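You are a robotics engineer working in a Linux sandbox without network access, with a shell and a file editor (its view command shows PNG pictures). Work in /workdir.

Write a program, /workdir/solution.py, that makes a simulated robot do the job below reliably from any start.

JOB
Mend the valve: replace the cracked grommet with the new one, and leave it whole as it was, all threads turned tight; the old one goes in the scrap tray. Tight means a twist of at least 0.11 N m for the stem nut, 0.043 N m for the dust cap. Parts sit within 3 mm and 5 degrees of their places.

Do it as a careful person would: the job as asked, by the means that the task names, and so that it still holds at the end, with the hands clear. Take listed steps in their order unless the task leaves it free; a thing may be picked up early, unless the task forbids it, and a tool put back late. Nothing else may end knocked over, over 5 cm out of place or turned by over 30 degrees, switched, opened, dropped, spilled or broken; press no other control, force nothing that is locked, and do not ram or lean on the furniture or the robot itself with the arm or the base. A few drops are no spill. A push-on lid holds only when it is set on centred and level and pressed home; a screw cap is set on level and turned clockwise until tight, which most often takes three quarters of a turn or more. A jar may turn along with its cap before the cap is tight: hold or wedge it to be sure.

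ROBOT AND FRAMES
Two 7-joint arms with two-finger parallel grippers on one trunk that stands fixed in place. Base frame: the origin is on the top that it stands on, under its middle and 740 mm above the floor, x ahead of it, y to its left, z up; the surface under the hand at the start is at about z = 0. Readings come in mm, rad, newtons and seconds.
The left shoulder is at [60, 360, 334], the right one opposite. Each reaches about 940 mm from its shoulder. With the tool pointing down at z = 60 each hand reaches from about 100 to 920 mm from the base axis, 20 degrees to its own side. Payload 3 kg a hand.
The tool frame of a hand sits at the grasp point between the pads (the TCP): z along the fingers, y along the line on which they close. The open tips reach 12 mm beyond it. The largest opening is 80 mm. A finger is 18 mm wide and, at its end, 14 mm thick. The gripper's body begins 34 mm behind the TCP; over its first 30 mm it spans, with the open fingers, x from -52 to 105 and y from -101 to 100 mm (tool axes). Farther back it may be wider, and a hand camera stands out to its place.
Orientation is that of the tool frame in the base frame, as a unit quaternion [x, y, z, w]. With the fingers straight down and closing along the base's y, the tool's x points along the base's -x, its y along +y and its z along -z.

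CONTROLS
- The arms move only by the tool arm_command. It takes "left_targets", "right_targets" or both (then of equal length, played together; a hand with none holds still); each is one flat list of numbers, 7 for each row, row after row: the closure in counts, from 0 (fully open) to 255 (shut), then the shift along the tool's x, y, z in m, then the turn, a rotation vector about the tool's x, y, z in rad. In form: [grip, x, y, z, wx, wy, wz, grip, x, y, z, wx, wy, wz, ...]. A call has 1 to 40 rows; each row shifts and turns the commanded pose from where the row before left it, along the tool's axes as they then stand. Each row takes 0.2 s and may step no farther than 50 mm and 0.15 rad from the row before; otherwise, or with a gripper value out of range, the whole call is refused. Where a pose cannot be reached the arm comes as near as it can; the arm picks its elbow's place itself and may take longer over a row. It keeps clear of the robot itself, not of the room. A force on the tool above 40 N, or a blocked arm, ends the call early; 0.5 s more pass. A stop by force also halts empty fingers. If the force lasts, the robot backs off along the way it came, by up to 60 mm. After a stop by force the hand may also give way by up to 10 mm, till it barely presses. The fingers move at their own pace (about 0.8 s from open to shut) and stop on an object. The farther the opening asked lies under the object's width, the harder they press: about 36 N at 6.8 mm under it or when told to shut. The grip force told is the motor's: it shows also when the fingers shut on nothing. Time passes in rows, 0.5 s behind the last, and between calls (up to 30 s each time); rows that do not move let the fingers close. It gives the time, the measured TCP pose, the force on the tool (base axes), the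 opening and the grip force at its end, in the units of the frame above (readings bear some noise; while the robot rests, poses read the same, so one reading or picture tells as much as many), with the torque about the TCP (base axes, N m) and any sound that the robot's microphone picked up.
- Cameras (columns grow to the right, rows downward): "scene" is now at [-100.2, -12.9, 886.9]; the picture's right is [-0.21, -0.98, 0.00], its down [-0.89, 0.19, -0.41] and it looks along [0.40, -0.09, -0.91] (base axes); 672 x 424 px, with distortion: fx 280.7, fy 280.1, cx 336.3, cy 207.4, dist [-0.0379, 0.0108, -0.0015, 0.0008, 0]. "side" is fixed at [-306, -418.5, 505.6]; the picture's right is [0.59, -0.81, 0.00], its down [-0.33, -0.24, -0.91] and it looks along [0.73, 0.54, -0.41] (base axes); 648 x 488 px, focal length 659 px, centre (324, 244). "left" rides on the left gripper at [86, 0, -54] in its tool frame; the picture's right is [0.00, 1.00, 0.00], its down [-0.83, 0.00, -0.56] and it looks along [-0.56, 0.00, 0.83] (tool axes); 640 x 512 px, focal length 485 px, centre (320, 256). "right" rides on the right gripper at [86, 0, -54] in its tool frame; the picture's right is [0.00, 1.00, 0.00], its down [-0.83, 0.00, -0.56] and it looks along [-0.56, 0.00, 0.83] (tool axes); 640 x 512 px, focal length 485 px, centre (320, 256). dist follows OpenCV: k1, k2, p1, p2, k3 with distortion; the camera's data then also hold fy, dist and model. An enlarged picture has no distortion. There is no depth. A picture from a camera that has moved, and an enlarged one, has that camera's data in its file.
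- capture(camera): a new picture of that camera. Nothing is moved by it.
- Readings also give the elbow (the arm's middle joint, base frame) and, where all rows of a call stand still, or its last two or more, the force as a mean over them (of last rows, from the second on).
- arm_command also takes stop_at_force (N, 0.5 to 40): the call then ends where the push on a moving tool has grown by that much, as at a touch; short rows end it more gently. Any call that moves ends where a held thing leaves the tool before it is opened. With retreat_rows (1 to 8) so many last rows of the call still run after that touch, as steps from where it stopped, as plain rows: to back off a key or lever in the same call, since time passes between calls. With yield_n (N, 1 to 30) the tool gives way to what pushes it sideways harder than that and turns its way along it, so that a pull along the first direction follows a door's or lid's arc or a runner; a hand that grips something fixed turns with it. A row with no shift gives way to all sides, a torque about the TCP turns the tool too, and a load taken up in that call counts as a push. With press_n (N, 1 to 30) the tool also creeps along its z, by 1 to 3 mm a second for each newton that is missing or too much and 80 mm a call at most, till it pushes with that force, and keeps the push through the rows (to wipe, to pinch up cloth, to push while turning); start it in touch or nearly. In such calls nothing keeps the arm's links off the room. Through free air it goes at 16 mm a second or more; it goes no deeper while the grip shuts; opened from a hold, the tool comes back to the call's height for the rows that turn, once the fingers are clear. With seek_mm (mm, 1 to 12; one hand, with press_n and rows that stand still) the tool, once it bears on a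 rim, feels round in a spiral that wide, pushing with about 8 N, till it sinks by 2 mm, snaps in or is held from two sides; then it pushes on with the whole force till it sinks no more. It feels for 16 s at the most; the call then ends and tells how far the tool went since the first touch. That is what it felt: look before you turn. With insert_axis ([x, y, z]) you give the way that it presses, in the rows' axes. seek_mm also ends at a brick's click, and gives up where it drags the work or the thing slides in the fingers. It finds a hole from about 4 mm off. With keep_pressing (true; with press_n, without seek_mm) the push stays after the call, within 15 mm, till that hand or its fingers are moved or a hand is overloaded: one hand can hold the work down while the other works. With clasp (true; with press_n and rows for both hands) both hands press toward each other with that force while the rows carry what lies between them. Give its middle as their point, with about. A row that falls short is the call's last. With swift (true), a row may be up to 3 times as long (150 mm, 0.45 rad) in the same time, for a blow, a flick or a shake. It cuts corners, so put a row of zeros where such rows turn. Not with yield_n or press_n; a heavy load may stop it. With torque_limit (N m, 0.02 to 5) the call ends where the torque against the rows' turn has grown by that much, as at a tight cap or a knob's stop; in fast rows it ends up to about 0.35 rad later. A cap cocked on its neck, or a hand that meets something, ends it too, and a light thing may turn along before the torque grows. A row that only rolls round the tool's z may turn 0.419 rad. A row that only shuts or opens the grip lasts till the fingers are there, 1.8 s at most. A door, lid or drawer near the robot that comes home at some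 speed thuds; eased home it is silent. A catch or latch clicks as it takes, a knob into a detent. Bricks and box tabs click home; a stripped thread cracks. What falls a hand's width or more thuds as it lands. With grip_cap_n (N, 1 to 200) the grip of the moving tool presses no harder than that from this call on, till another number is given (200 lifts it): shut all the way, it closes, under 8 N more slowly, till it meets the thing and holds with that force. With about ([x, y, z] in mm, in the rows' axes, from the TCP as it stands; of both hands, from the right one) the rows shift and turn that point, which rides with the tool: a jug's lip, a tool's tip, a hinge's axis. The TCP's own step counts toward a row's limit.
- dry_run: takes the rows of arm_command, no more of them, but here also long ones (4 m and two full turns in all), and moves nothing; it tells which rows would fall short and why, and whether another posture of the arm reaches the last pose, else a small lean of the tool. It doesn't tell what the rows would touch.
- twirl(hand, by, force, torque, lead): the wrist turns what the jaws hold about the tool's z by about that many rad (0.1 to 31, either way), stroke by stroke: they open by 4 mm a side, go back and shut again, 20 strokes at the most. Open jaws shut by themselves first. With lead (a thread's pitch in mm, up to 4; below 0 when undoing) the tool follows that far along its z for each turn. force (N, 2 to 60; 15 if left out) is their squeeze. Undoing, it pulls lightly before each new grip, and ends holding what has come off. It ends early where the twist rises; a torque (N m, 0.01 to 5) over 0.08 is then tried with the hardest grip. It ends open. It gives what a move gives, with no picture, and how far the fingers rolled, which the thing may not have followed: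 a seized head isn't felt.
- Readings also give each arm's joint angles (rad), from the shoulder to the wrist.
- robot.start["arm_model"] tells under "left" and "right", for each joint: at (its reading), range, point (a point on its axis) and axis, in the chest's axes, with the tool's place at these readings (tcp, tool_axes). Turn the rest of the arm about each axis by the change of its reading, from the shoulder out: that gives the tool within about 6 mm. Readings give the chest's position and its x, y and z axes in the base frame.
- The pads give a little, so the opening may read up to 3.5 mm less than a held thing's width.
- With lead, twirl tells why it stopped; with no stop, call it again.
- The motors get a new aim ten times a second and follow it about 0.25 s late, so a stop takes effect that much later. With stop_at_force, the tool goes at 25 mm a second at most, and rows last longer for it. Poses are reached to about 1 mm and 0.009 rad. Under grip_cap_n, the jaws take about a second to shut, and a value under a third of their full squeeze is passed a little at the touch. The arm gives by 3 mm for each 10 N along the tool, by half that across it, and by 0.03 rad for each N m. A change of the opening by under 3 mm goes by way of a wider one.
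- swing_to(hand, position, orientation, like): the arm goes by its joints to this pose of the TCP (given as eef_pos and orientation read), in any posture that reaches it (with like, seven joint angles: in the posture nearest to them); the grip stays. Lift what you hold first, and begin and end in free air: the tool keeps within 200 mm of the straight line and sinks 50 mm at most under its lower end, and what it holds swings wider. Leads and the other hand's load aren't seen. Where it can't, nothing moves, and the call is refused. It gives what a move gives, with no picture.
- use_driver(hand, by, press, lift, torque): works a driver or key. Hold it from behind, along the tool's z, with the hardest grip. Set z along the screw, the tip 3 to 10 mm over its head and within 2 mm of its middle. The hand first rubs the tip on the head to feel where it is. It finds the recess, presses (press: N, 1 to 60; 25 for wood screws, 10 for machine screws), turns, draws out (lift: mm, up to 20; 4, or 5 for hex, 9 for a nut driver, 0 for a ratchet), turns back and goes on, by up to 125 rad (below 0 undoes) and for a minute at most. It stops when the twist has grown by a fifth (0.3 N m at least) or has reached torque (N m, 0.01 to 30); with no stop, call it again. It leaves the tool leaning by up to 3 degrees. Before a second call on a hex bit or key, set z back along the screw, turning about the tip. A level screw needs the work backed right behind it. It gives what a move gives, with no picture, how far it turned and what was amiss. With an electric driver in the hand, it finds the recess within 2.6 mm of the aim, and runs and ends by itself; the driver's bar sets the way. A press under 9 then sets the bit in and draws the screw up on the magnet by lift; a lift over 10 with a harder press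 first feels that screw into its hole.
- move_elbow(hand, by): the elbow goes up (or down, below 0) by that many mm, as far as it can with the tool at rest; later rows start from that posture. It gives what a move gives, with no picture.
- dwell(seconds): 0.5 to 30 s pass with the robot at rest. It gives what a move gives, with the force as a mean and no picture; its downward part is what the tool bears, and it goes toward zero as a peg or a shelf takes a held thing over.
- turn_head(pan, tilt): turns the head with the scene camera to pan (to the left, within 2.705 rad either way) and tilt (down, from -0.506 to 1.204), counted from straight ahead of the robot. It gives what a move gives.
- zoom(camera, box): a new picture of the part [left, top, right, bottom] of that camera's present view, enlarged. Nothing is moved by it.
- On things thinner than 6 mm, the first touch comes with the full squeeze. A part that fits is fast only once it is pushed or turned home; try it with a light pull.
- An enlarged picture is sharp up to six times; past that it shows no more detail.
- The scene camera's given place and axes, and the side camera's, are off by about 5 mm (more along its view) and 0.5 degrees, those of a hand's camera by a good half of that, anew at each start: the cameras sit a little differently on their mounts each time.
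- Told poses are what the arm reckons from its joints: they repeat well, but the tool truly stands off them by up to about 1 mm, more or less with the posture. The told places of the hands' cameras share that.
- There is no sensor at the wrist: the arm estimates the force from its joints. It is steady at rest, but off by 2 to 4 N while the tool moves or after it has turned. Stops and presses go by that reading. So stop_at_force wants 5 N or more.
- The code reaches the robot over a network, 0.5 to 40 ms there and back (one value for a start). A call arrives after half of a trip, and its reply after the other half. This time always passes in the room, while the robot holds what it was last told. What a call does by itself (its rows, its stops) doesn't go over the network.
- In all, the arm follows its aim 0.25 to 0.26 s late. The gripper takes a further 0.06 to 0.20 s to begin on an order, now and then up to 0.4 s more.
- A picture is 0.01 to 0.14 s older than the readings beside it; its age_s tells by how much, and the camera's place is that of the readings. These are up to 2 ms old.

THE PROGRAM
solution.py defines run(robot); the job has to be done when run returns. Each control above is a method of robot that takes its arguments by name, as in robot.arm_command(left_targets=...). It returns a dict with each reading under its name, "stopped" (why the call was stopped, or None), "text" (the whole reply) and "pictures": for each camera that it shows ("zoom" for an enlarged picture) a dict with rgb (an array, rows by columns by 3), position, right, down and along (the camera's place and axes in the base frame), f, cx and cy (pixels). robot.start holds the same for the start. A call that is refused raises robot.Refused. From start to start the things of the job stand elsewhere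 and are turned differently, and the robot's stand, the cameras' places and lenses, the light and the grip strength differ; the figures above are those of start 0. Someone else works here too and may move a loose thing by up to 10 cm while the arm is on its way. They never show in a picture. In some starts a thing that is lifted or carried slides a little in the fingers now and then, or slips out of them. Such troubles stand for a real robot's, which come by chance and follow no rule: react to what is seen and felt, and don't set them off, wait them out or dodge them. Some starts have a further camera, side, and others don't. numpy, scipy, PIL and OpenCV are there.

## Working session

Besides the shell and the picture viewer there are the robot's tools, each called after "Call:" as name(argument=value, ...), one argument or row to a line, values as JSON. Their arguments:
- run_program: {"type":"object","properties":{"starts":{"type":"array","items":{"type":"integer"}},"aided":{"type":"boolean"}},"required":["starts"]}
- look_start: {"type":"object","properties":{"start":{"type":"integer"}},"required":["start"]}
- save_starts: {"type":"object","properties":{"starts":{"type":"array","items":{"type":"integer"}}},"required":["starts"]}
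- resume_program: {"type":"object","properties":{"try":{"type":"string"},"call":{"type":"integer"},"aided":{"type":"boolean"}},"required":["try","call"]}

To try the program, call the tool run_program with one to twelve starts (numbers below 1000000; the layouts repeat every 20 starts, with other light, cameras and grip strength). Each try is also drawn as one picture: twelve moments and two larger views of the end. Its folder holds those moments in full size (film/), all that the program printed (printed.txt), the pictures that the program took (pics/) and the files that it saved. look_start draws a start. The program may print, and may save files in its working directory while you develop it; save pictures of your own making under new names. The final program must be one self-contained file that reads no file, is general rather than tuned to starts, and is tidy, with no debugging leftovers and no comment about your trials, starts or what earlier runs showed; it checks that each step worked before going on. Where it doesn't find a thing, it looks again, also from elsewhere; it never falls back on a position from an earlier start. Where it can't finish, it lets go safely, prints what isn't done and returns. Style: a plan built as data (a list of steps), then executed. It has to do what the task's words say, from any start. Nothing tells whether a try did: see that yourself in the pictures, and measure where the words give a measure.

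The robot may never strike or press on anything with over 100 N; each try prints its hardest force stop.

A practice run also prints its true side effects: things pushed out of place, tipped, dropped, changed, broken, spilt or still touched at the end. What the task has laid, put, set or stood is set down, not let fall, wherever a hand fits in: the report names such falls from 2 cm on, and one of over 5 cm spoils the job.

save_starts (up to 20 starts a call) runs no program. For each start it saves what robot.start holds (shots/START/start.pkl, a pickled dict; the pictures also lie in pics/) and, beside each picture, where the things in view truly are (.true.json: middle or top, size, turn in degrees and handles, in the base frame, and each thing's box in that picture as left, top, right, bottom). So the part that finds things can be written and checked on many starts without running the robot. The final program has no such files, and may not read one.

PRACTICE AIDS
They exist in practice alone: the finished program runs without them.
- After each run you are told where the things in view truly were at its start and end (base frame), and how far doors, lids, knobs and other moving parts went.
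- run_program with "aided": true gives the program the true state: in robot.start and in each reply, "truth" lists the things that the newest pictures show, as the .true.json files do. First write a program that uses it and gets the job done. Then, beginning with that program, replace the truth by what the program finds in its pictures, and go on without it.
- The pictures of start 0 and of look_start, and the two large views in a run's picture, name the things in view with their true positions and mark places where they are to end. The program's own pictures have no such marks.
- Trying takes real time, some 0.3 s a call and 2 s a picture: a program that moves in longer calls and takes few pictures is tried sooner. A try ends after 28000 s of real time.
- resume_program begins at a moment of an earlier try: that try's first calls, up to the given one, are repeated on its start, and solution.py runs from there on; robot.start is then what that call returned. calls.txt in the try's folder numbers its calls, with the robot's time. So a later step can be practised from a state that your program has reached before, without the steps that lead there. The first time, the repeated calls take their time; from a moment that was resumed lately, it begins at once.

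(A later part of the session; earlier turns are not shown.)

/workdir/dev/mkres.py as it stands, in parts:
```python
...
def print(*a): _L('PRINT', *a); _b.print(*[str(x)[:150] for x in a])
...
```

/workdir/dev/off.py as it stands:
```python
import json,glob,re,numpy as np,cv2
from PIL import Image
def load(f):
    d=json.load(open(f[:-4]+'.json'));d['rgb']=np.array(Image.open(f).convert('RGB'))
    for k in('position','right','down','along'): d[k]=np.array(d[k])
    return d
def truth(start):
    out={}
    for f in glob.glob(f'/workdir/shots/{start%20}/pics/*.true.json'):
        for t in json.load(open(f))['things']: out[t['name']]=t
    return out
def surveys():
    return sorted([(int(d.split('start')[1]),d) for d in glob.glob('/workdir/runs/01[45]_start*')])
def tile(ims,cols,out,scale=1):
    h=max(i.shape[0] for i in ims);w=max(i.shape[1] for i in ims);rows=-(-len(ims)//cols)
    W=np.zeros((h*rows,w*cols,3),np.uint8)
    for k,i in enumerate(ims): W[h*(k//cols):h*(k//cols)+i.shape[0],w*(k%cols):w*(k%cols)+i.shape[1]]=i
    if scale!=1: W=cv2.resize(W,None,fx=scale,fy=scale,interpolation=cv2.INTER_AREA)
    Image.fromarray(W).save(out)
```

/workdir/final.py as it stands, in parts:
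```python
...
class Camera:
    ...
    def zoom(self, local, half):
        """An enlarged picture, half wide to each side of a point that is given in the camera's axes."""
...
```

Call:
run_program(
  starts=[406,408,409,411,412,413,414,415,416,418,419,420],
)

```text
start 406: the program ran to its end; ended at 618 s after 516 calls; force stops 0; side effects: none; picture: runs/047_start406/film.png
truly, at the start (base frame, mm): new grommet middle [320.0, -224.0, 20.0], turned -100.0 degrees; seat washer middle [250.0, 0.0, 68.0], turned -90.0 degrees; stem nut middle [250.0, 0.0, 78.0], turned -90.0 degrees; dust cap middle [250.0, 0.0, 97.0], turned -90.0 degrees; cracked grommet middle [250.0, 0.0, 62.0], turned -90.0 degrees; scrap top [195.0, -226.0, 4.0], turned 4.0 degrees; leaflet middle [420.0, 112.0, 133.0], turned -86.0 degrees; round peg block middle [320.0, -224.0, 13.0], turned -100.0 degrees; torch middle [560.0, -540.0, 22.0], turned -65.0 degrees
truly, at the end (base frame, mm): new grommet middle [250.0, 1.0, 62.0], turned -103.0 degrees; seat washer middle [250.0, 0.0, 68.0], turned 12.0 degrees; stem nut middle [250.0, 0.0, 78.0], turned 47.0 degrees; dust cap middle [250.0, 0.0, 97.0], turned -83.0 degrees; cracked grommet middle [194.0, -204.0, 8.0], turned -70.0 degrees; scrap top [195.0, -225.0, 4.0], turned 4.0 degrees; oil can middle [580.0, 550.0, 93.0], turned -70.0 degrees; torch middle [560.0, -540.0, 22.0], turned -65.0 degrees
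The valve is mended.

start 408: the program ran to its end; ended at 568 s after 455 calls; force stops 0; side effects: none; picture: runs/047_start408/film.png
truly, at the start (base frame, mm): new grommet middle [224.0, -5.0, 20.0], turned -105.0 degrees; seat washer middle [300.0, 150.0, 68.0], turned -90.0 degrees; stem nut middle [300.0, 150.0, 78.0], turned -90.0 degrees; dust cap middle [300.0, 150.0, 97.0], turned -90.0 degrees; cracked grommet middle [300.0, 150.0, 62.0], turned -90.0 degrees; scrap top [320.0, -110.0, 4.0], turned -90.0 degrees; leaflet middle [532.0, 60.0, 133.0], turned -106.0 degrees; scrap tray middle [320.0, -110.0, 14.0], turned -90.0 degrees; oil can middle [630.0, 701.0, 93.0], turned -70.0 degrees; peg stand middle [300.0, 350.0, 13.0], turned -90.0 degrees; torch middle [610.0, -390.0, 22.0], turned -65.0 degrees; round peg block middle [224.0, -5.0, 13.0], turned -105.0 degrees
truly, at the end (base frame, mm): new grommet middle [300.0, 150.0, 62.0], turned -106.0 degrees; seat washer middle [299.0, 150.0, 68.0], turned -31.0 degrees; stem nut middle [300.0, 150.0, 78.0], turned 87.0 degrees; dust cap middle [300.0, 150.0, 97.0], turned -89.0 degrees; cracked grommet middle [321.0, -112.0, 8.0], turned -52.0 degrees; scrap top [320.0, -110.0, 4.0], turned -90.0 degrees; torch middle [610.0, -390.0, 22.0], turned -65.0 degrees; peg stand middle [300.0, 350.0, 13.0], turned -90.0 degrees; oil can middle [630.0, 701.0, 93.0], turned -70.0 degrees
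The valve is mended.

start 409: the program ran to its end; ended at 599 s after 507 calls; force stops 0; side effects: none; picture: runs/047_start409/film.png
truly, at the start (base frame, mm): new grommet middle [200.0, -28.0, 20.0], turned -88.0 degrees; seat washer middle [200.0, 100.0, 68.0], turned -90.0 degrees; stem nut middle [200.0, 100.0, 78.0], turned -90.0 degrees; dust cap middle [200.0, 100.0, 97.0], turned -90.0 degrees; cracked grommet middle [200.0, 100.0, 62.0], turned -90.0 degrees; scrap top [220.0, -160.0, 4.0], turned -90.0 degrees; leaflet middle [397.0, 226.0, 133.0], turned -85.0 degrees; oil can middle [530.0, 650.0, 93.0], turned -70.0 degrees; peg stand middle [200.0, 300.0, 13.0], turned -90.0 degrees
truly, at the end (base frame, mm): new grommet middle [200.0, 100.0, 62.0], turned -90.0 degrees; seat washer middle [201.0, 100.0, 68.0], turned -92.0 degrees; stem nut middle [200.0, 100.0, 78.0], turned 82.0 degrees; dust cap middle [200.0, 100.0, 97.0], turned -13.0 degrees; cracked grommet middle [238.0, -163.0, 8.0], turned -24.0 degrees; scrap top [220.0, -160.0, 4.0], turned -90.0 degrees; oil can middle [530.0, 650.0, 93.0], turned -70.0 degrees; torch middle [510.0, -440.0, 22.0], turned -65.0 degrees; leaflet middle [397.0, 226.0, 133.0], turned -85.0 degrees
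The valve is mended.

start 411: the program ran to its end; ended at 663 s after 521 calls; force stops 0; side effects: none; picture: runs/047_start411/film.png
truly, at the start (base frame, mm): new grommet middle [235.0, 11.0, 20.0], turned -109.0 degrees; seat washer middle [300.0, 100.0, 68.0], turned -90.0 degrees; stem nut middle [300.0, 100.0, 78.0], turned -90.0 degrees; dust cap middle [300.0, 100.0, 97.0], turned -90.0 degrees; cracked grommet middle [300.0, 100.0, 62.0], turned -90.0 degrees; scrap top [271.0, -128.0, 4.0], turned -87.0 degrees; leaflet middle [530.0, 153.0, 133.0], turned -106.0 degrees; peg stand middle [300.0, 300.0, 13.0], turned -90.0 degrees; torch middle [610.0, -440.0, 22.0], turned -65.0 degrees; oil can middle [630.0, 650.0, 93.0], turned -70.0 degrees
truly, at the end (base frame, mm): new grommet middle [300.0, 100.0, 62.0], turned -110.0 degrees; seat washer middle [300.0, 100.0, 68.0], turned -72.0 degrees; stem nut middle [300.0, 100.0, 78.0], turned -161.0 degrees; dust cap middle [300.0, 100.0, 97.0], turned 80.0 degrees; cracked grommet middle [272.0, -132.0, 8.0], turned -46.0 degrees; scrap top [271.0, -128.0, 4.0], turned -87.0 degrees; torch middle [610.0, -440.0, 22.0], turned -65.0 degrees; oil can middle [630.0, 650.0, 93.0], turned -70.0 degrees; peg stand middle [300.0, 300.0, 13.0], turned -90.0 degrees
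fit the seat washer: the seat washer is not where it was
The valve is mended.

start 412: the program ran to its end; ended at 642 s after 514 calls; force stops 0; side effects: none; picture: runs/047_start412/film.png
truly, at the start (base frame, mm): new grommet middle [270.0, -31.0, 20.0], turned -119.0 degrees; seat washer middle [250.0, 100.0, 68.0], turned -90.0 degrees; stem nut middle [250.0, 100.0, 78.0], turned -90.0 degrees; dust cap middle [250.0, 100.0, 97.0], turned -90.0 degrees; cracked grommet middle [250.0, 100.0, 62.0], turned -90.0 degrees; scrap top [270.0, -160.0, 4.0], turned -90.0 degrees; leaflet middle [508.0, 112.0, 133.0], turned -106.0 degrees; peg stand middle [250.0, 300.0, 13.0], turned -90.0 degrees; torch middle [560.0, -440.0, 22.0], turned -65.0 degrees; scrap tray middle [270.0, -160.0, 14.0], turned -90.0 degrees
truly, at the end (base frame, mm): new grommet middle [250.0, 100.0, 62.0], turned -119.0 degrees; seat washer middle [250.0, 100.0, 68.0], turned -122.0 degrees; stem nut middle [250.0, 100.0, 78.0], turned 81.0 degrees; dust cap middle [250.0, 100.0, 97.0], turned -100.0 degrees; cracked grommet middle [288.0, -162.0, 8.0], turned -23.0 degrees; scrap top [270.0, -160.0, 4.0], turned -90.0 degrees; torch middle [560.0, -440.0, 22.0], turned -65.0 degrees; oil can middle [580.0, 651.0, 93.0], turned -70.0 degrees
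screw the stem nut tight: the stem nut is not where it was
The valve is mended.

start 413: the program ran to its end; ended at 601 s after 511 calls; force stops 0; side effects: none; picture: runs/047_start413/film.png
truly, at the start (base frame, mm): new grommet middle [282.0, -27.0, 20.0], turned -83.0 degrees; seat washer middle [300.0, 100.0, 68.0], turned -90.0 degrees; stem nut middle [300.0, 100.0, 78.0], turned -90.0 degrees; dust cap middle [300.0, 100.0, 97.0], turned -90.0 degrees; cracked grommet middle [300.0, 100.0, 62.0], turned -90.0 degrees; scrap top [262.0, -122.0, 4.0], turned 7.0 degrees; leaflet middle [547.0, 4.0, 133.0], turned -110.0 degrees; peg stand middle [300.0, 300.0, 13.0], turned -90.0 degrees; round peg block middle [282.0, -27.0, 13.0], turned -83.0 degrees; scrap tray middle [262.0, -122.0, 14.0], turned 7.0 degrees; torch middle [610.0, -440.0, 22.0], turned -65.0 degrees
truly, at the end (base frame, mm): new grommet middle [300.0, 100.0, 62.0], turned -87.0 degrees; seat washer middle [300.0, 100.0, 68.0], turned -104.0 degrees; stem nut middle [300.0, 100.0, 78.0], turned -163.0 degrees; dust cap middle [300.0, 100.0, 97.0], turned 66.0 degrees; cracked grommet middle [263.0, -125.0, 8.0], turned -86.0 degrees; scrap top [262.0, -122.0, 4.0], turned 6.0 degrees; oil can middle [630.0, 650.0, 93.0], turned -70.0 degrees; torch middle [610.0, -440.0, 22.0], turned -65.0 degrees; peg stand middle [300.0, 300.0, 13.0], turned -90.0 degrees
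The valve is mended.

start 414: the program ran to its end; ended at 630 s after 530 calls; force stops 0; side effects: none; picture: runs/047_start414/film.png
truly, at the start (base frame, mm): new grommet middle [127.0, 46.0, 20.0], turned -67.0 degrees; seat washer middle [200.0, 200.0, 68.0], turned -90.0 degrees; stem nut middle [200.0, 200.0, 78.0], turned -90.0 degrees; dust cap middle [200.0, 200.0, 97.0], turned -90.0 degrees; cracked grommet middle [200.0, 200.0, 62.0], turned -90.0 degrees; scrap top [220.0, -60.0, 4.0], turned -90.0 degrees; leaflet middle [440.0, 270.0, 133.0], turned -81.0 degrees; oil can middle [530.0, 751.0, 93.0], turned -70.0 degrees; peg stand middle [200.0, 400.0, 13.0], turned -90.0 degrees
truly, at the end (base frame, mm): new grommet middle [200.0, 200.0, 62.0], turned -68.0 degrees; seat washer middle [200.0, 200.0, 68.0], turned -20.0 degrees; stem nut middle [200.0, 200.0, 78.0], turned 159.0 degrees; dust cap middle [200.0, 200.0, 97.0], turned -35.0 degrees; cracked grommet middle [220.0, -63.0, 8.0], turned -61.0 degrees; scrap top [220.0, -60.0, 4.0], turned -90.0 degrees; leaflet middle [440.0, 270.0, 133.0], turned -81.0 degrees; torch middle [510.0, -340.0, 22.0], turned -65.0 degrees; oil can middle [530.0, 751.0, 93.0], turned -70.0 degrees
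The valve is mended.

start 415: the program ran to its end; ended at 614 s after 501 calls; force stops 0; side effects: none; picture: runs/047_start415/film.png
truly, at the start (base frame, mm): new grommet middle [196.0, -21.0, 20.0], turned -99.0 degrees; seat washer middle [250.0, 100.0, 68.0], turned -90.0 degrees; stem nut middle [250.0, 100.0, 78.0], turned -90.0 degrees; dust cap middle [250.0, 100.0, 97.0], turned -90.0 degrees; cracked grommet middle [250.0, 100.0, 62.0], turned -90.0 degrees; scrap top [270.0, -160.0, 4.0], turned -90.0 degrees; leaflet middle [519.0, 145.0, 133.0], turned -78.0 degrees; oil can middle [580.0, 650.0, 93.0], turned -70.0 degrees; peg stand middle [250.0, 300.0, 13.0], turned -90.0 degrees
truly, at the end (base frame, mm): new grommet middle [250.0, 100.0, 62.0], turned -101.0 degrees; seat washer middle [250.0, 100.0, 68.0], turned -92.0 degrees; stem nut middle [250.0, 100.0, 78.0], turned 81.0 degrees; dust cap middle [250.0, 100.0, 97.0], turned -103.0 degrees; cracked grommet middle [289.0, -162.0, 8.0], turned -23.0 degrees; scrap top [269.0, -161.0, 4.0], turned -90.0 degrees; torch middle [560.0, -440.0, 22.0], turned -65.0 degrees; oil can middle [580.0, 650.0, 93.0], turned -70.0 degrees
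The valve is mended.

start 416: the program ran to its end; ended at 593 s after 480 calls; force stops 0; side effects: none; picture: runs/047_start416/film.png
truly, at the start (base frame, mm): new grommet middle [190.0, -141.0, 20.0], turned -80.0 degrees; seat washer middle [250.0, 0.0, 68.0], turned -90.0 degrees; stem nut middle [250.0, 0.0, 78.0], turned -90.0 degrees; dust cap middle [250.0, 0.0, 97.0], turned -90.0 degrees; cracked grommet middle [250.0, 0.0, 62.0], turned -90.0 degrees; scrap top [270.0, -260.0, 4.0], turned -90.0 degrees; leaflet middle [538.0, -25.0, 133.0], turned -97.0 degrees; scrap tray middle [270.0, -260.0, 14.0], turned -90.0 degrees; torch middle [560.0, -540.0, 22.0], turned -65.0 degrees; round peg block middle [190.0, -141.0, 13.0], turned -80.0 degrees; peg stand middle [250.0, 200.0, 13.0], turned -90.0 degrees
truly, at the end (base frame, mm): new grommet middle [250.0, 0.0, 62.0], turned -80.0 degrees; seat washer middle [249.0, 0.0, 68.0], turned -85.0 degrees; stem nut middle [250.0, 0.0, 78.0], turned -135.0 degrees; dust cap middle [250.0, 0.0, 97.0], turned -82.0 degrees; cracked grommet middle [270.0, -257.0, 8.0], turned -118.0 degrees; scrap top [270.0, -260.0, 4.0], turned -90.0 degrees; oil can middle [580.0, 550.0, 93.0], turned -70.0 degrees; torch middle [560.0, -540.0, 22.0], turned -65.0 degrees
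The valve is mended.

start 418: the program ran to its end; ended at 599 s after 481 calls; force stops 0; side effects: none; picture: runs/047_start418/film.png
truly, at the start (base frame, mm): new grommet middle [222.0, -42.0, 20.0], turned -73.0 degrees; seat washer middle [250.0, 100.0, 68.0], turned -90.0 degrees; stem nut middle [250.0, 100.0, 78.0], turned -90.0 degrees; dust cap middle [250.0, 100.0, 97.0], turned -90.0 degrees; cracked grommet middle [250.0, 100.0, 62.0], turned -90.0 degrees; scrap top [270.0, -160.0, 4.0], turned -90.0 degrees; leaflet middle [473.0, 97.0, 133.0], turned -101.0 degrees; scrap tray middle [270.0, -160.0, 14.0], turned -90.0 degrees; oil can middle [580.0, 650.0, 93.0], turned -70.0 degrees
truly, at the end (base frame, mm): new grommet middle [250.0, 100.0, 62.0], turned -74.0 degrees; seat washer middle [250.0, 100.0, 68.0], turned 179.0 degrees; stem nut middle [250.0, 100.0, 78.0], turned 84.0 degrees; dust cap middle [250.0, 100.0, 97.0], turned -88.0 degrees; cracked grommet middle [288.0, -162.0, 8.0], turned -23.0 degrees; scrap top [270.0, -160.0, 4.0], turned -90.0 degrees; oil can middle [580.0, 650.0, 93.0], turned -70.0 degrees; torch middle [560.0, -440.0, 22.0], turned -65.0 degrees
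The valve is mended.

start 419: the program ran to its end; ended at 597 s after 497 calls; force stops 0; side effects: none; picture: runs/047_start419/film.png
truly, at the start (base frame, mm): new grommet middle [266.0, -29.0, 20.0], turned -82.0 degrees; seat washer middle [250.0, 100.0, 68.0], turned -90.0 degrees; stem nut middle [250.0, 100.0, 78.0], turned -90.0 degrees; dust cap middle [250.0, 100.0, 97.0], turned -90.0 degrees; cracked grommet middle [250.0, 100.0, 62.0], turned -90.0 degrees; scrap top [270.0, -160.0, 4.0], turned -90.0 degrees; leaflet middle [452.0, 28.0, 133.0], turned -87.0 degrees; torch middle [560.0, -440.0, 22.0], turned -65.0 degrees; peg stand middle [250.0, 300.0, 13.0], turned -90.0 degrees; scrap tray middle [270.0, -160.0, 14.0], turned -90.0 degrees; oil can middle [580.0, 650.0, 93.0], turned -70.0 degrees; round peg block middle [266.0, -29.0, 13.0], turned -82.0 degrees
truly, at the end (base frame, mm): new grommet middle [250.0, 101.0, 62.0], turned -83.0 degrees; seat washer middle [250.0, 99.0, 68.0], turned -92.0 degrees; stem nut middle [250.0, 100.0, 78.0], turned 78.0 degrees; dust cap middle [250.0, 100.0, 97.0], turned -102.0 degrees; cracked grommet middle [288.0, -163.0, 8.0], turned 157.0 degrees; scrap top [270.0, -160.0, 4.0], turned -90.0 degrees; torch middle [560.0, -440.0, 22.0], turned -65.0 degrees; oil can middle [580.0, 650.0, 93.0], turned -70.0 degrees
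The valve is mended.

start 420: the program ran to its end; ended at 593 s after 488 calls; force stops 0; side effects: none; picture: runs/047_start420/film.png
truly, at the start (base frame, mm): new grommet middle [287.0, -8.0, 20.0], turned -80.0 degrees; seat washer middle [250.0, 100.0, 68.0], turned -90.0 degrees; stem nut middle [250.0, 100.0, 78.0], turned -90.0 degrees; dust cap middle [250.0, 100.0, 97.0], turned -90.0 degrees; cracked grommet middle [250.0, 100.0, 62.0], turned -90.0 degrees; scrap top [270.0, -160.0, 4.0], turned -90.0 degrees; leaflet middle [472.0, 152.0, 133.0], turned -99.0 degrees; oil can middle [580.0, 650.0, 93.0], turned -70.0 degrees; round peg block middle [287.0, -8.0, 13.0], turned -80.0 degrees; scrap tray middle [270.0, -160.0, 14.0], turned -90.0 degrees
truly, at the end (base frame, mm): new grommet middle [250.0, 100.0, 62.0], turned -81.0 degrees; seat washer middle [250.0, 99.0, 68.0], turned -150.0 degrees; stem nut middle [250.0, 100.0, 78.0], turned 88.0 degrees; dust cap middle [250.0, 100.0, 97.0], turned -100.0 degrees; cracked grommet middle [289.0, -161.0, 8.0], turned -21.0 degrees; scrap top [269.0, -160.0, 4.0], turned -90.0 degrees; torch middle [560.0, -440.0, 22.0], turned -65.0 degrees; oil can middle [580.0, 650.0, 93.0], turned -70.0 degrees
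The valve is mended.
```

View /workdir/runs/047_start411/film.png

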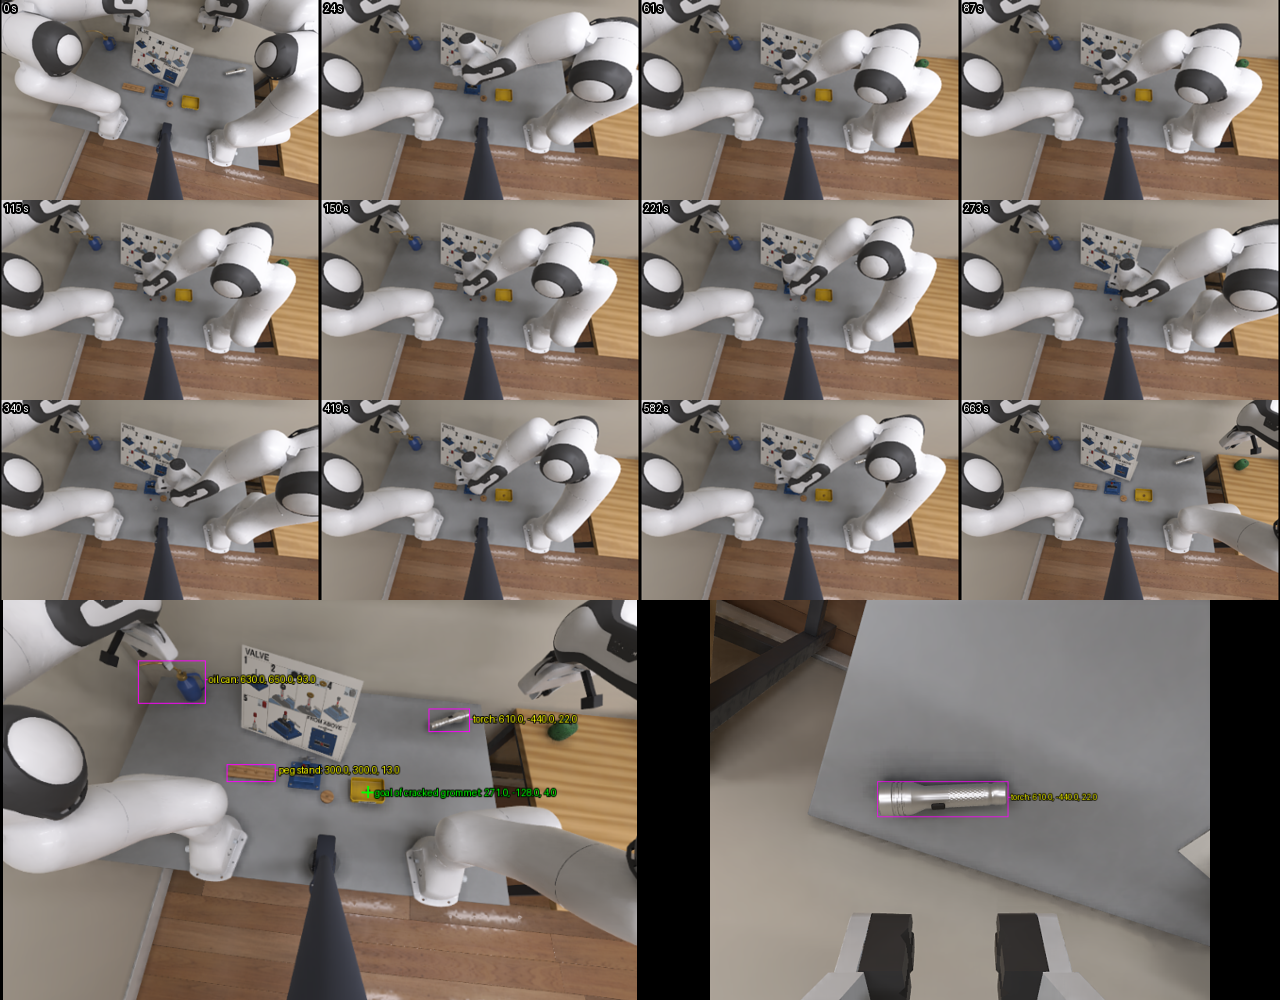

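```bash
cd /workdir && python3 - <<'E'
import glob,json,sys
sys.path.insert(0,'dev')
from off import *
ims=[]
for s in (411,412):
    fs=sorted(glob.glob(f'runs/047_start{s}/pics/*zoom.png'),key=lambda f:int(f.split('/')[-1].split('_')[0]))
    P=[json.load(open(f[:-4]+'.json')) for f in fs]
    heads=[k for k,p in enumerate(P) if p['position'][2]>700]
    k=heads[-1]
    def aim(p):
        e,a=np.array(p['position']),np.array(p['along']);r,d=np.array(p['right']),np.array(p['down'])
        ray=a+r*(320-p['cx'])/p['f']+d*(256-p['cy'])/p['f'];return (e-ray*(e[2]-5)/ray[2])[:2]
    miss=aim(P[k-1])
    before=[j for j in range(k-1) if P[j]['position'][2]<300 and np.linalg.norm(aim(P[j])-miss)<15]
    print(s,[f.split('/')[-1] for f in [fs[before[-1]],fs[k-1],fs[k]]],miss.round(),[aim(p).round() for p in P[k+4:k+9]])
    ims+=[cv2.resize(load(f)['rgb'],(640,460)) for f in (fs[before[-1]],fs[k-1],fs[k])]
tile(ims,3,'pics/a.png',.8)
E
```

```text
411 ['283_zoom.png', '286_zoom.png', '291_zoom.png'] [180. -41.] [array([213., -40.]), array([237., -39.]), array([235., -42.]), array([234., -42.]), array([272., 221.])]
412 ['323_zoom.png', '325_zoom.png', '331_zoom.png'] [180.  10.] [array([202., -44.]), array([217., -45.]), array([217., -44.]), array([216., -44.]), array([139.,  50.])]
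```

View /workdir/pics/a.png

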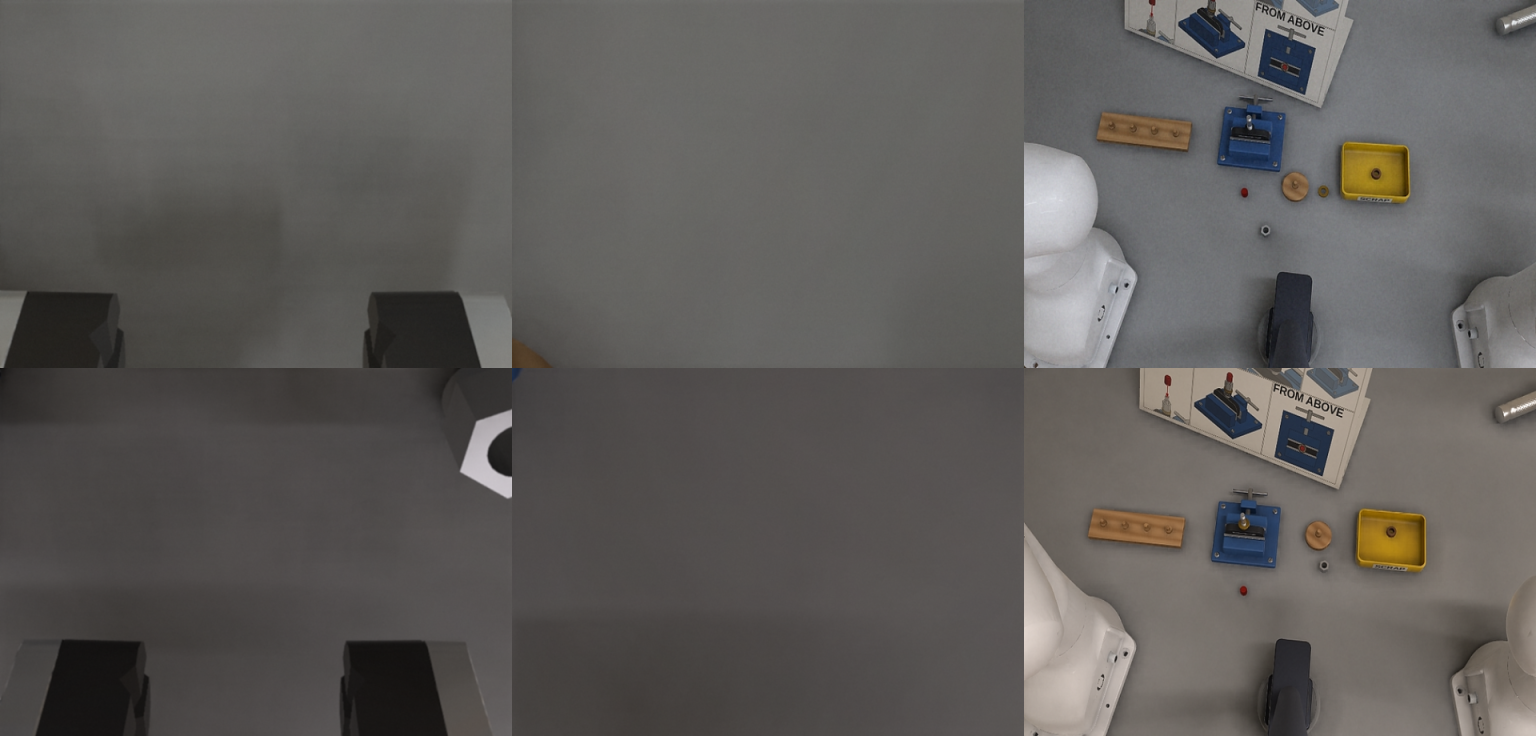

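Call:
run_program(
  starts=[501,502,503,504,505,507,510,517],
)

```text
start 501: the program ran to its end; ended at 667 s after 548 calls; force stops 0; side effects: none; picture: runs/048_start501/film.png
truly, at the start (base frame, mm): new grommet middle [180.0, 25.0, 20.0], turned -107.0 degrees; seat washer middle [250.0, 150.0, 68.0], turned -90.0 degrees; stem nut middle [250.0, 150.0, 78.0], turned -90.0 degrees; dust cap middle [250.0, 150.0, 97.0], turned -90.0 degrees; cracked grommet middle [250.0, 150.0, 62.0], turned -90.0 degrees; scrap top [270.0, -110.0, 4.0], turned -90.0 degrees; leaflet middle [469.0, 197.0, 133.0], turned -78.0 degrees; oil can middle [580.0, 700.0, 93.0], turned -70.0 degrees; peg stand middle [250.0, 350.0, 13.0], turned -90.0 degrees; scrap tray middle [270.0, -110.0, 14.0], turned -90.0 degrees
truly, at the end (base frame, mm): new grommet middle [250.0, 150.0, 62.0], turned -91.0 degrees; seat washer middle [249.0, 150.0, 68.0], turned 149.0 degrees; stem nut middle [250.0, 150.0, 78.0], turned 89.0 degrees; dust cap middle [250.0, 150.0, 97.0], turned 179.0 degrees; cracked grommet middle [270.0, -112.0, 8.0], turned -52.0 degrees; scrap top [270.0, -110.0, 4.0], turned -90.0 degrees; torch middle [560.0, -390.0, 22.0], turned -65.0 degrees; oil can middle [580.0, 700.0, 93.0], turned -70.0 degrees; leaflet middle [469.0, 197.0, 133.0], turned -78.0 degrees; peg stand middle [250.0, 350.0, 13.0], turned -90.0 degrees
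screw the dust cap tight: the dust cap is not where it was
The valve is mended.

start 502: the program ran to its end; ended at 600 s after 490 calls; force stops 0; side effects: none; picture: runs/048_start502/film.png
truly, at the start (base frame, mm): new grommet middle [167.0, 34.0, 20.0], turned -125.0 degrees; seat washer middle [200.0, 150.0, 68.0], turned -90.0 degrees; stem nut middle [200.0, 150.0, 78.0], turned -90.0 degrees; dust cap middle [200.0, 150.0, 97.0], turned -90.0 degrees; cracked grommet middle [200.0, 150.0, 62.0], turned -90.0 degrees; scrap top [220.0, -110.0, 4.0], turned -90.0 degrees; leaflet middle [429.0, 261.0, 133.0], turned -90.0 degrees; oil can middle [530.0, 700.0, 93.0], turned -70.0 degrees; scrap tray middle [220.0, -110.0, 14.0], turned -90.0 degrees; round peg block middle [167.0, 34.0, 13.0], turned -125.0 degrees
truly, at the end (base frame, mm): new grommet middle [200.0, 150.0, 62.0], turned -127.0 degrees; seat washer middle [200.0, 150.0, 68.0], turned -61.0 degrees; stem nut middle [200.0, 150.0, 78.0], turned 160.0 degrees; dust cap middle [200.0, 150.0, 97.0], turned 145.0 degrees; cracked grommet middle [220.0, -112.0, 8.0], turned -43.0 degrees; scrap top [219.0, -110.0, 4.0], turned -90.0 degrees; leaflet middle [429.0, 261.0, 133.0], turned -90.0 degrees; torch middle [510.0, -390.0, 22.0], turned -65.0 degrees; oil can middle [530.0, 700.0, 93.0], turned -70.0 degrees
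The valve is mended.

start 503: the program ran to its end; ended at 605 s after 492 calls; force stops 0; side effects: none; picture: runs/048_start503/film.png
truly, at the start (base frame, mm): new grommet middle [223.0, -23.0, 20.0], turned -72.0 degrees; seat washer middle [300.0, 100.0, 68.0], turned -90.0 degrees; stem nut middle [300.0, 100.0, 78.0], turned -90.0 degrees; dust cap middle [300.0, 100.0, 97.0], turned -90.0 degrees; cracked grommet middle [300.0, 100.0, 62.0], turned -90.0 degrees; scrap top [342.0, -33.0, 4.0], turned -91.0 degrees; leaflet middle [554.0, 61.0, 133.0], turned -99.0 degrees; scrap tray middle [342.0, -33.0, 14.0], turned -91.0 degrees; oil can middle [630.0, 651.0, 93.0], turned -70.0 degrees; peg stand middle [300.0, 300.0, 13.0], turned -90.0 degrees; torch middle [610.0, -440.0, 22.0], turned -65.0 degrees; round peg block middle [223.0, -23.0, 13.0], turned -72.0 degrees
truly, at the end (base frame, mm): new grommet middle [300.0, 100.0, 62.0], turned -48.0 degrees; seat washer middle [300.0, 100.0, 68.0], turned -159.0 degrees; stem nut middle [300.0, 100.0, 78.0], turned 79.0 degrees; dust cap middle [300.0, 100.0, 97.0], turned 65.0 degrees; cracked grommet middle [343.0, -36.0, 8.0], turned -55.0 degrees; scrap top [342.0, -33.0, 4.0], turned -91.0 degrees; torch middle [610.0, -440.0, 22.0], turned -65.0 degrees; oil can middle [630.0, 651.0, 93.0], turned -70.0 degrees; peg stand middle [300.0, 300.0, 13.0], turned -90.0 degrees
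The valve is mended.

start 504: the program ran to its end; ended at 586 s after 488 calls; force stops 0; side effects: none; picture: runs/048_start504/film.png
truly, at the start (base frame, mm): new grommet middle [252.0, -69.0, 20.0], turned -100.0 degrees; seat washer middle [300.0, 100.0, 68.0], turned -90.0 degrees; stem nut middle [300.0, 100.0, 78.0], turned -90.0 degrees; dust cap middle [300.0, 100.0, 97.0], turned -90.0 degrees; cracked grommet middle [300.0, 100.0, 62.0], turned -90.0 degrees; scrap top [356.0, -48.0, 4.0], turned 83.0 degrees; leaflet middle [569.0, 52.0, 133.0], turned -86.0 degrees; peg stand middle [300.0, 300.0, 13.0], turned -90.0 degrees; torch middle [610.0, -440.0, 22.0], turned -65.0 degrees
truly, at the end (base frame, mm): new grommet middle [300.0, 100.0, 62.0], turned -102.0 degrees; seat washer middle [300.0, 100.0, 68.0], turned 176.0 degrees; stem nut middle [300.0, 100.0, 78.0], turned -165.0 degrees; dust cap middle [300.0, 100.0, 97.0], turned 66.0 degrees; cracked grommet middle [356.0, -51.0, 8.0], turned -54.0 degrees; scrap top [356.0, -49.0, 4.0], turned 83.0 degrees; torch middle [610.0, -440.0, 22.0], turned -65.0 degrees; oil can middle [630.0, 650.0, 93.0], turned -70.0 degrees; peg stand middle [300.0, 300.0, 13.0], turned -90.0 degrees
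The valve is mended.

start 505: the program ran to its end; ended at 687 s after 564 calls; force stops 0; side effects: none; picture: runs/048_start505/film.png
truly, at the start (base frame, mm): new grommet middle [144.0, -78.0, 20.0], turned -74.0 degrees; seat washer middle [200.0, 50.0, 68.0], turned -90.0 degrees; stem nut middle [200.0, 50.0, 78.0], turned -90.0 degrees; dust cap middle [200.0, 50.0, 97.0], turned -90.0 degrees; cracked grommet middle [200.0, 50.0, 62.0], turned -90.0 degrees; scrap top [220.0, -210.0, 4.0], turned -90.0 degrees; leaflet middle [405.0, 152.0, 133.0], turned -73.0 degrees; torch middle [510.0, -490.0, 22.0], turned -65.0 degrees; peg stand middle [200.0, 250.0, 13.0], turned -90.0 degrees
truly, at the end (base frame, mm): new grommet middle [200.0, 50.0, 62.0], turned -78.0 degrees; seat washer middle [200.0, 50.0, 68.0], turned 25.0 degrees; stem nut middle [200.0, 50.0, 78.0], turned 160.0 degrees; dust cap middle [200.0, 50.0, 97.0], turned 88.0 degrees; cracked grommet middle [221.0, -206.0, 8.0], turned -127.0 degrees; scrap top [220.0, -209.0, 4.0], turned -90.0 degrees; oil can middle [530.0, 601.0, 93.0], turned -70.0 degrees; torch middle [510.0, -490.0, 22.0], turned -65.0 degrees
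screw the stem nut tight: the stem nut is not where it was
The valve is mended.

start 507: the program ran to its end; ended at 576 s after 480 calls; force stops 0; side effects: none; picture: runs/048_start507/film.png
truly, at the start (base frame, mm): new grommet middle [264.0, 75.0, 20.0], turned -77.0 degrees; seat washer middle [300.0, 200.0, 68.0], turned -90.0 degrees; stem nut middle [300.0, 200.0, 78.0], turned -90.0 degrees; dust cap middle [300.0, 200.0, 97.0], turned -90.0 degrees; cracked grommet middle [300.0, 200.0, 62.0], turned -90.0 degrees; scrap top [320.0, -60.0, 4.0], turned -90.0 degrees; leaflet middle [565.0, 220.0, 133.0], turned -83.0 degrees; peg stand middle [300.0, 400.0, 13.0], turned -90.0 degrees; scrap tray middle [320.0, -60.0, 14.0], turned -90.0 degrees; round peg block middle [264.0, 75.0, 13.0], turned -77.0 degrees
truly, at the end (base frame, mm): new grommet middle [300.0, 200.0, 62.0], turned -79.0 degrees; seat washer middle [300.0, 200.0, 68.0], turned -92.0 degrees; stem nut middle [300.0, 200.0, 78.0], turned -153.0 degrees; dust cap middle [300.0, 200.0, 97.0], turned -59.0 degrees; cracked grommet middle [321.0, -61.0, 8.0], turned -53.0 degrees; scrap top [320.0, -60.0, 4.0], turned -90.0 degrees; peg stand middle [300.0, 400.0, 13.0], turned -90.0 degrees; leaflet middle [565.0, 220.0, 133.0], turned -83.0 degrees; torch middle [610.0, -340.0, 22.0], turned -65.0 degrees
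The valve is mended.

start 510: the program ran to its end; ended at 591 s after 475 calls; force stops 0; side effects: none; picture: runs/048_start510/film.png
truly, at the start (base frame, mm): new grommet middle [130.0, -109.0, 20.0], turned -87.0 degrees; seat washer middle [200.0, 50.0, 68.0], turned -90.0 degrees; stem nut middle [200.0, 50.0, 78.0], turned -90.0 degrees; dust cap middle [200.0, 50.0, 97.0], turned -90.0 degrees; cracked grommet middle [200.0, 50.0, 62.0], turned -90.0 degrees; scrap top [220.0, -210.0, 4.0], turned -90.0 degrees; leaflet middle [473.0, 88.0, 133.0], turned -97.0 degrees; torch middle [510.0, -490.0, 22.0], turned -65.0 degrees
truly, at the end (base frame, mm): new grommet middle [200.0, 50.0, 62.0], turned -90.0 degrees; seat washer middle [200.0, 50.0, 68.0], turned 25.0 degrees; stem nut middle [200.0, 50.0, 78.0], turned 37.0 degrees; dust cap middle [200.0, 50.0, 97.0], turned 89.0 degrees; cracked grommet middle [222.0, -207.0, 8.0], turned -127.0 degrees; scrap top [220.0, -210.0, 4.0], turned -90.0 degrees; oil can middle [530.0, 600.0, 93.0], turned -70.0 degrees; torch middle [510.0, -490.0, 22.0], turned -65.0 degrees
The valve is mended.

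start 517: the program ran to its end; ended at 818 s after 644 calls; force stops 0; side effects: none; picture: runs/048_start517/film.png
truly, at the start (base frame, mm): new grommet middle [82.0, 110.0, 20.0], turned -115.0 degrees; seat washer middle [150.0, 200.0, 68.0], turned -90.0 degrees; stem nut middle [150.0, 200.0, 78.0], turned -90.0 degrees; dust cap middle [150.0, 200.0, 97.0], turned -90.0 degrees; cracked grommet middle [150.0, 200.0, 62.0], turned -90.0 degrees; scrap top [170.0, -60.0, 4.0], turned -90.0 degrees; leaflet middle [407.0, 139.0, 133.0], turned -95.0 degrees; oil can middle [480.0, 750.0, 93.0], turned -70.0 degrees; peg stand middle [150.0, 400.0, 13.0], turned -90.0 degrees
truly, at the end (base frame, mm): new grommet middle [150.0, 200.0, 62.0], turned -117.0 degrees; seat washer middle [150.0, 200.0, 68.0], turned -121.0 degrees; stem nut middle [150.0, 200.0, 78.0], turned -92.0 degrees; dust cap middle [150.0, 200.0, 97.0], turned -86.0 degrees; cracked grommet middle [171.0, -62.0, 8.0], turned -57.0 degrees; scrap top [170.0, -60.0, 4.0], turned -90.0 degrees; torch middle [460.0, -340.0, 22.0], turned -65.0 degrees; oil can middle [480.0, 750.0, 93.0], turned -70.0 degrees
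The valve is mended.
```

```bash
cd /workdir && cmp final.py solution.py && echo same && python3 - <<'E'
import glob,json,sys
sys.path.insert(0,'dev')
from off import *
ims=[]
for d in sorted(glob.glob('runs/04[78]_start*')):
    fs=sorted(glob.glob(d+'/pics/*zoom.png'),key=lambda f:int(f.split('/')[-1].split('_')[0]))
    m=np.hstack([cv2.resize(load(f)['rgb'][:,150:490],(140,210),interpolation=cv2.INTER_AREA) for f in fs[-2:]])
    cv2.putText(m,d[-3:],(3,16),0,.55,(255,255,255),1);ims.append(m)
tile(ims,5,'pics/a.png')
E
```

```text
same
```

View /workdir/pics/a.png

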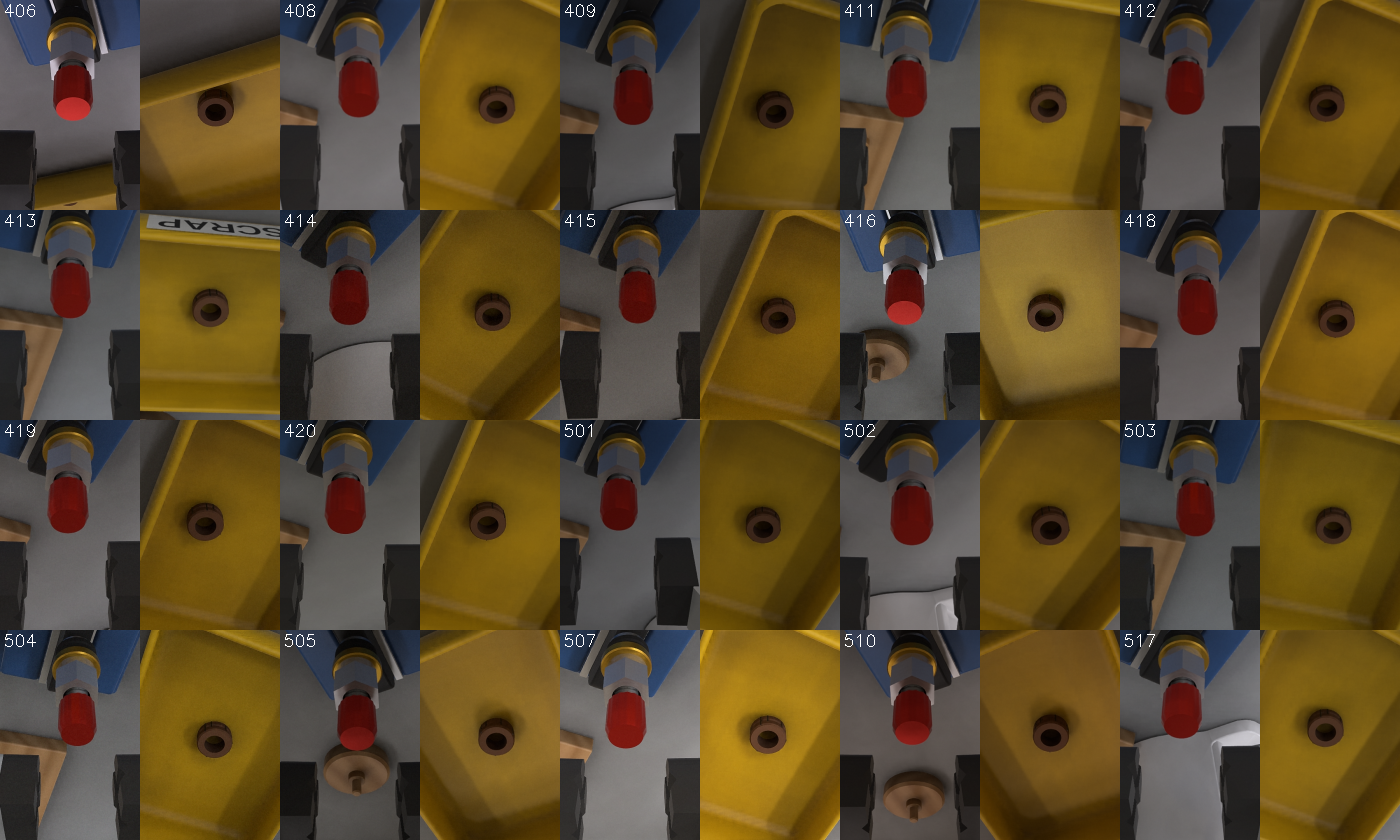

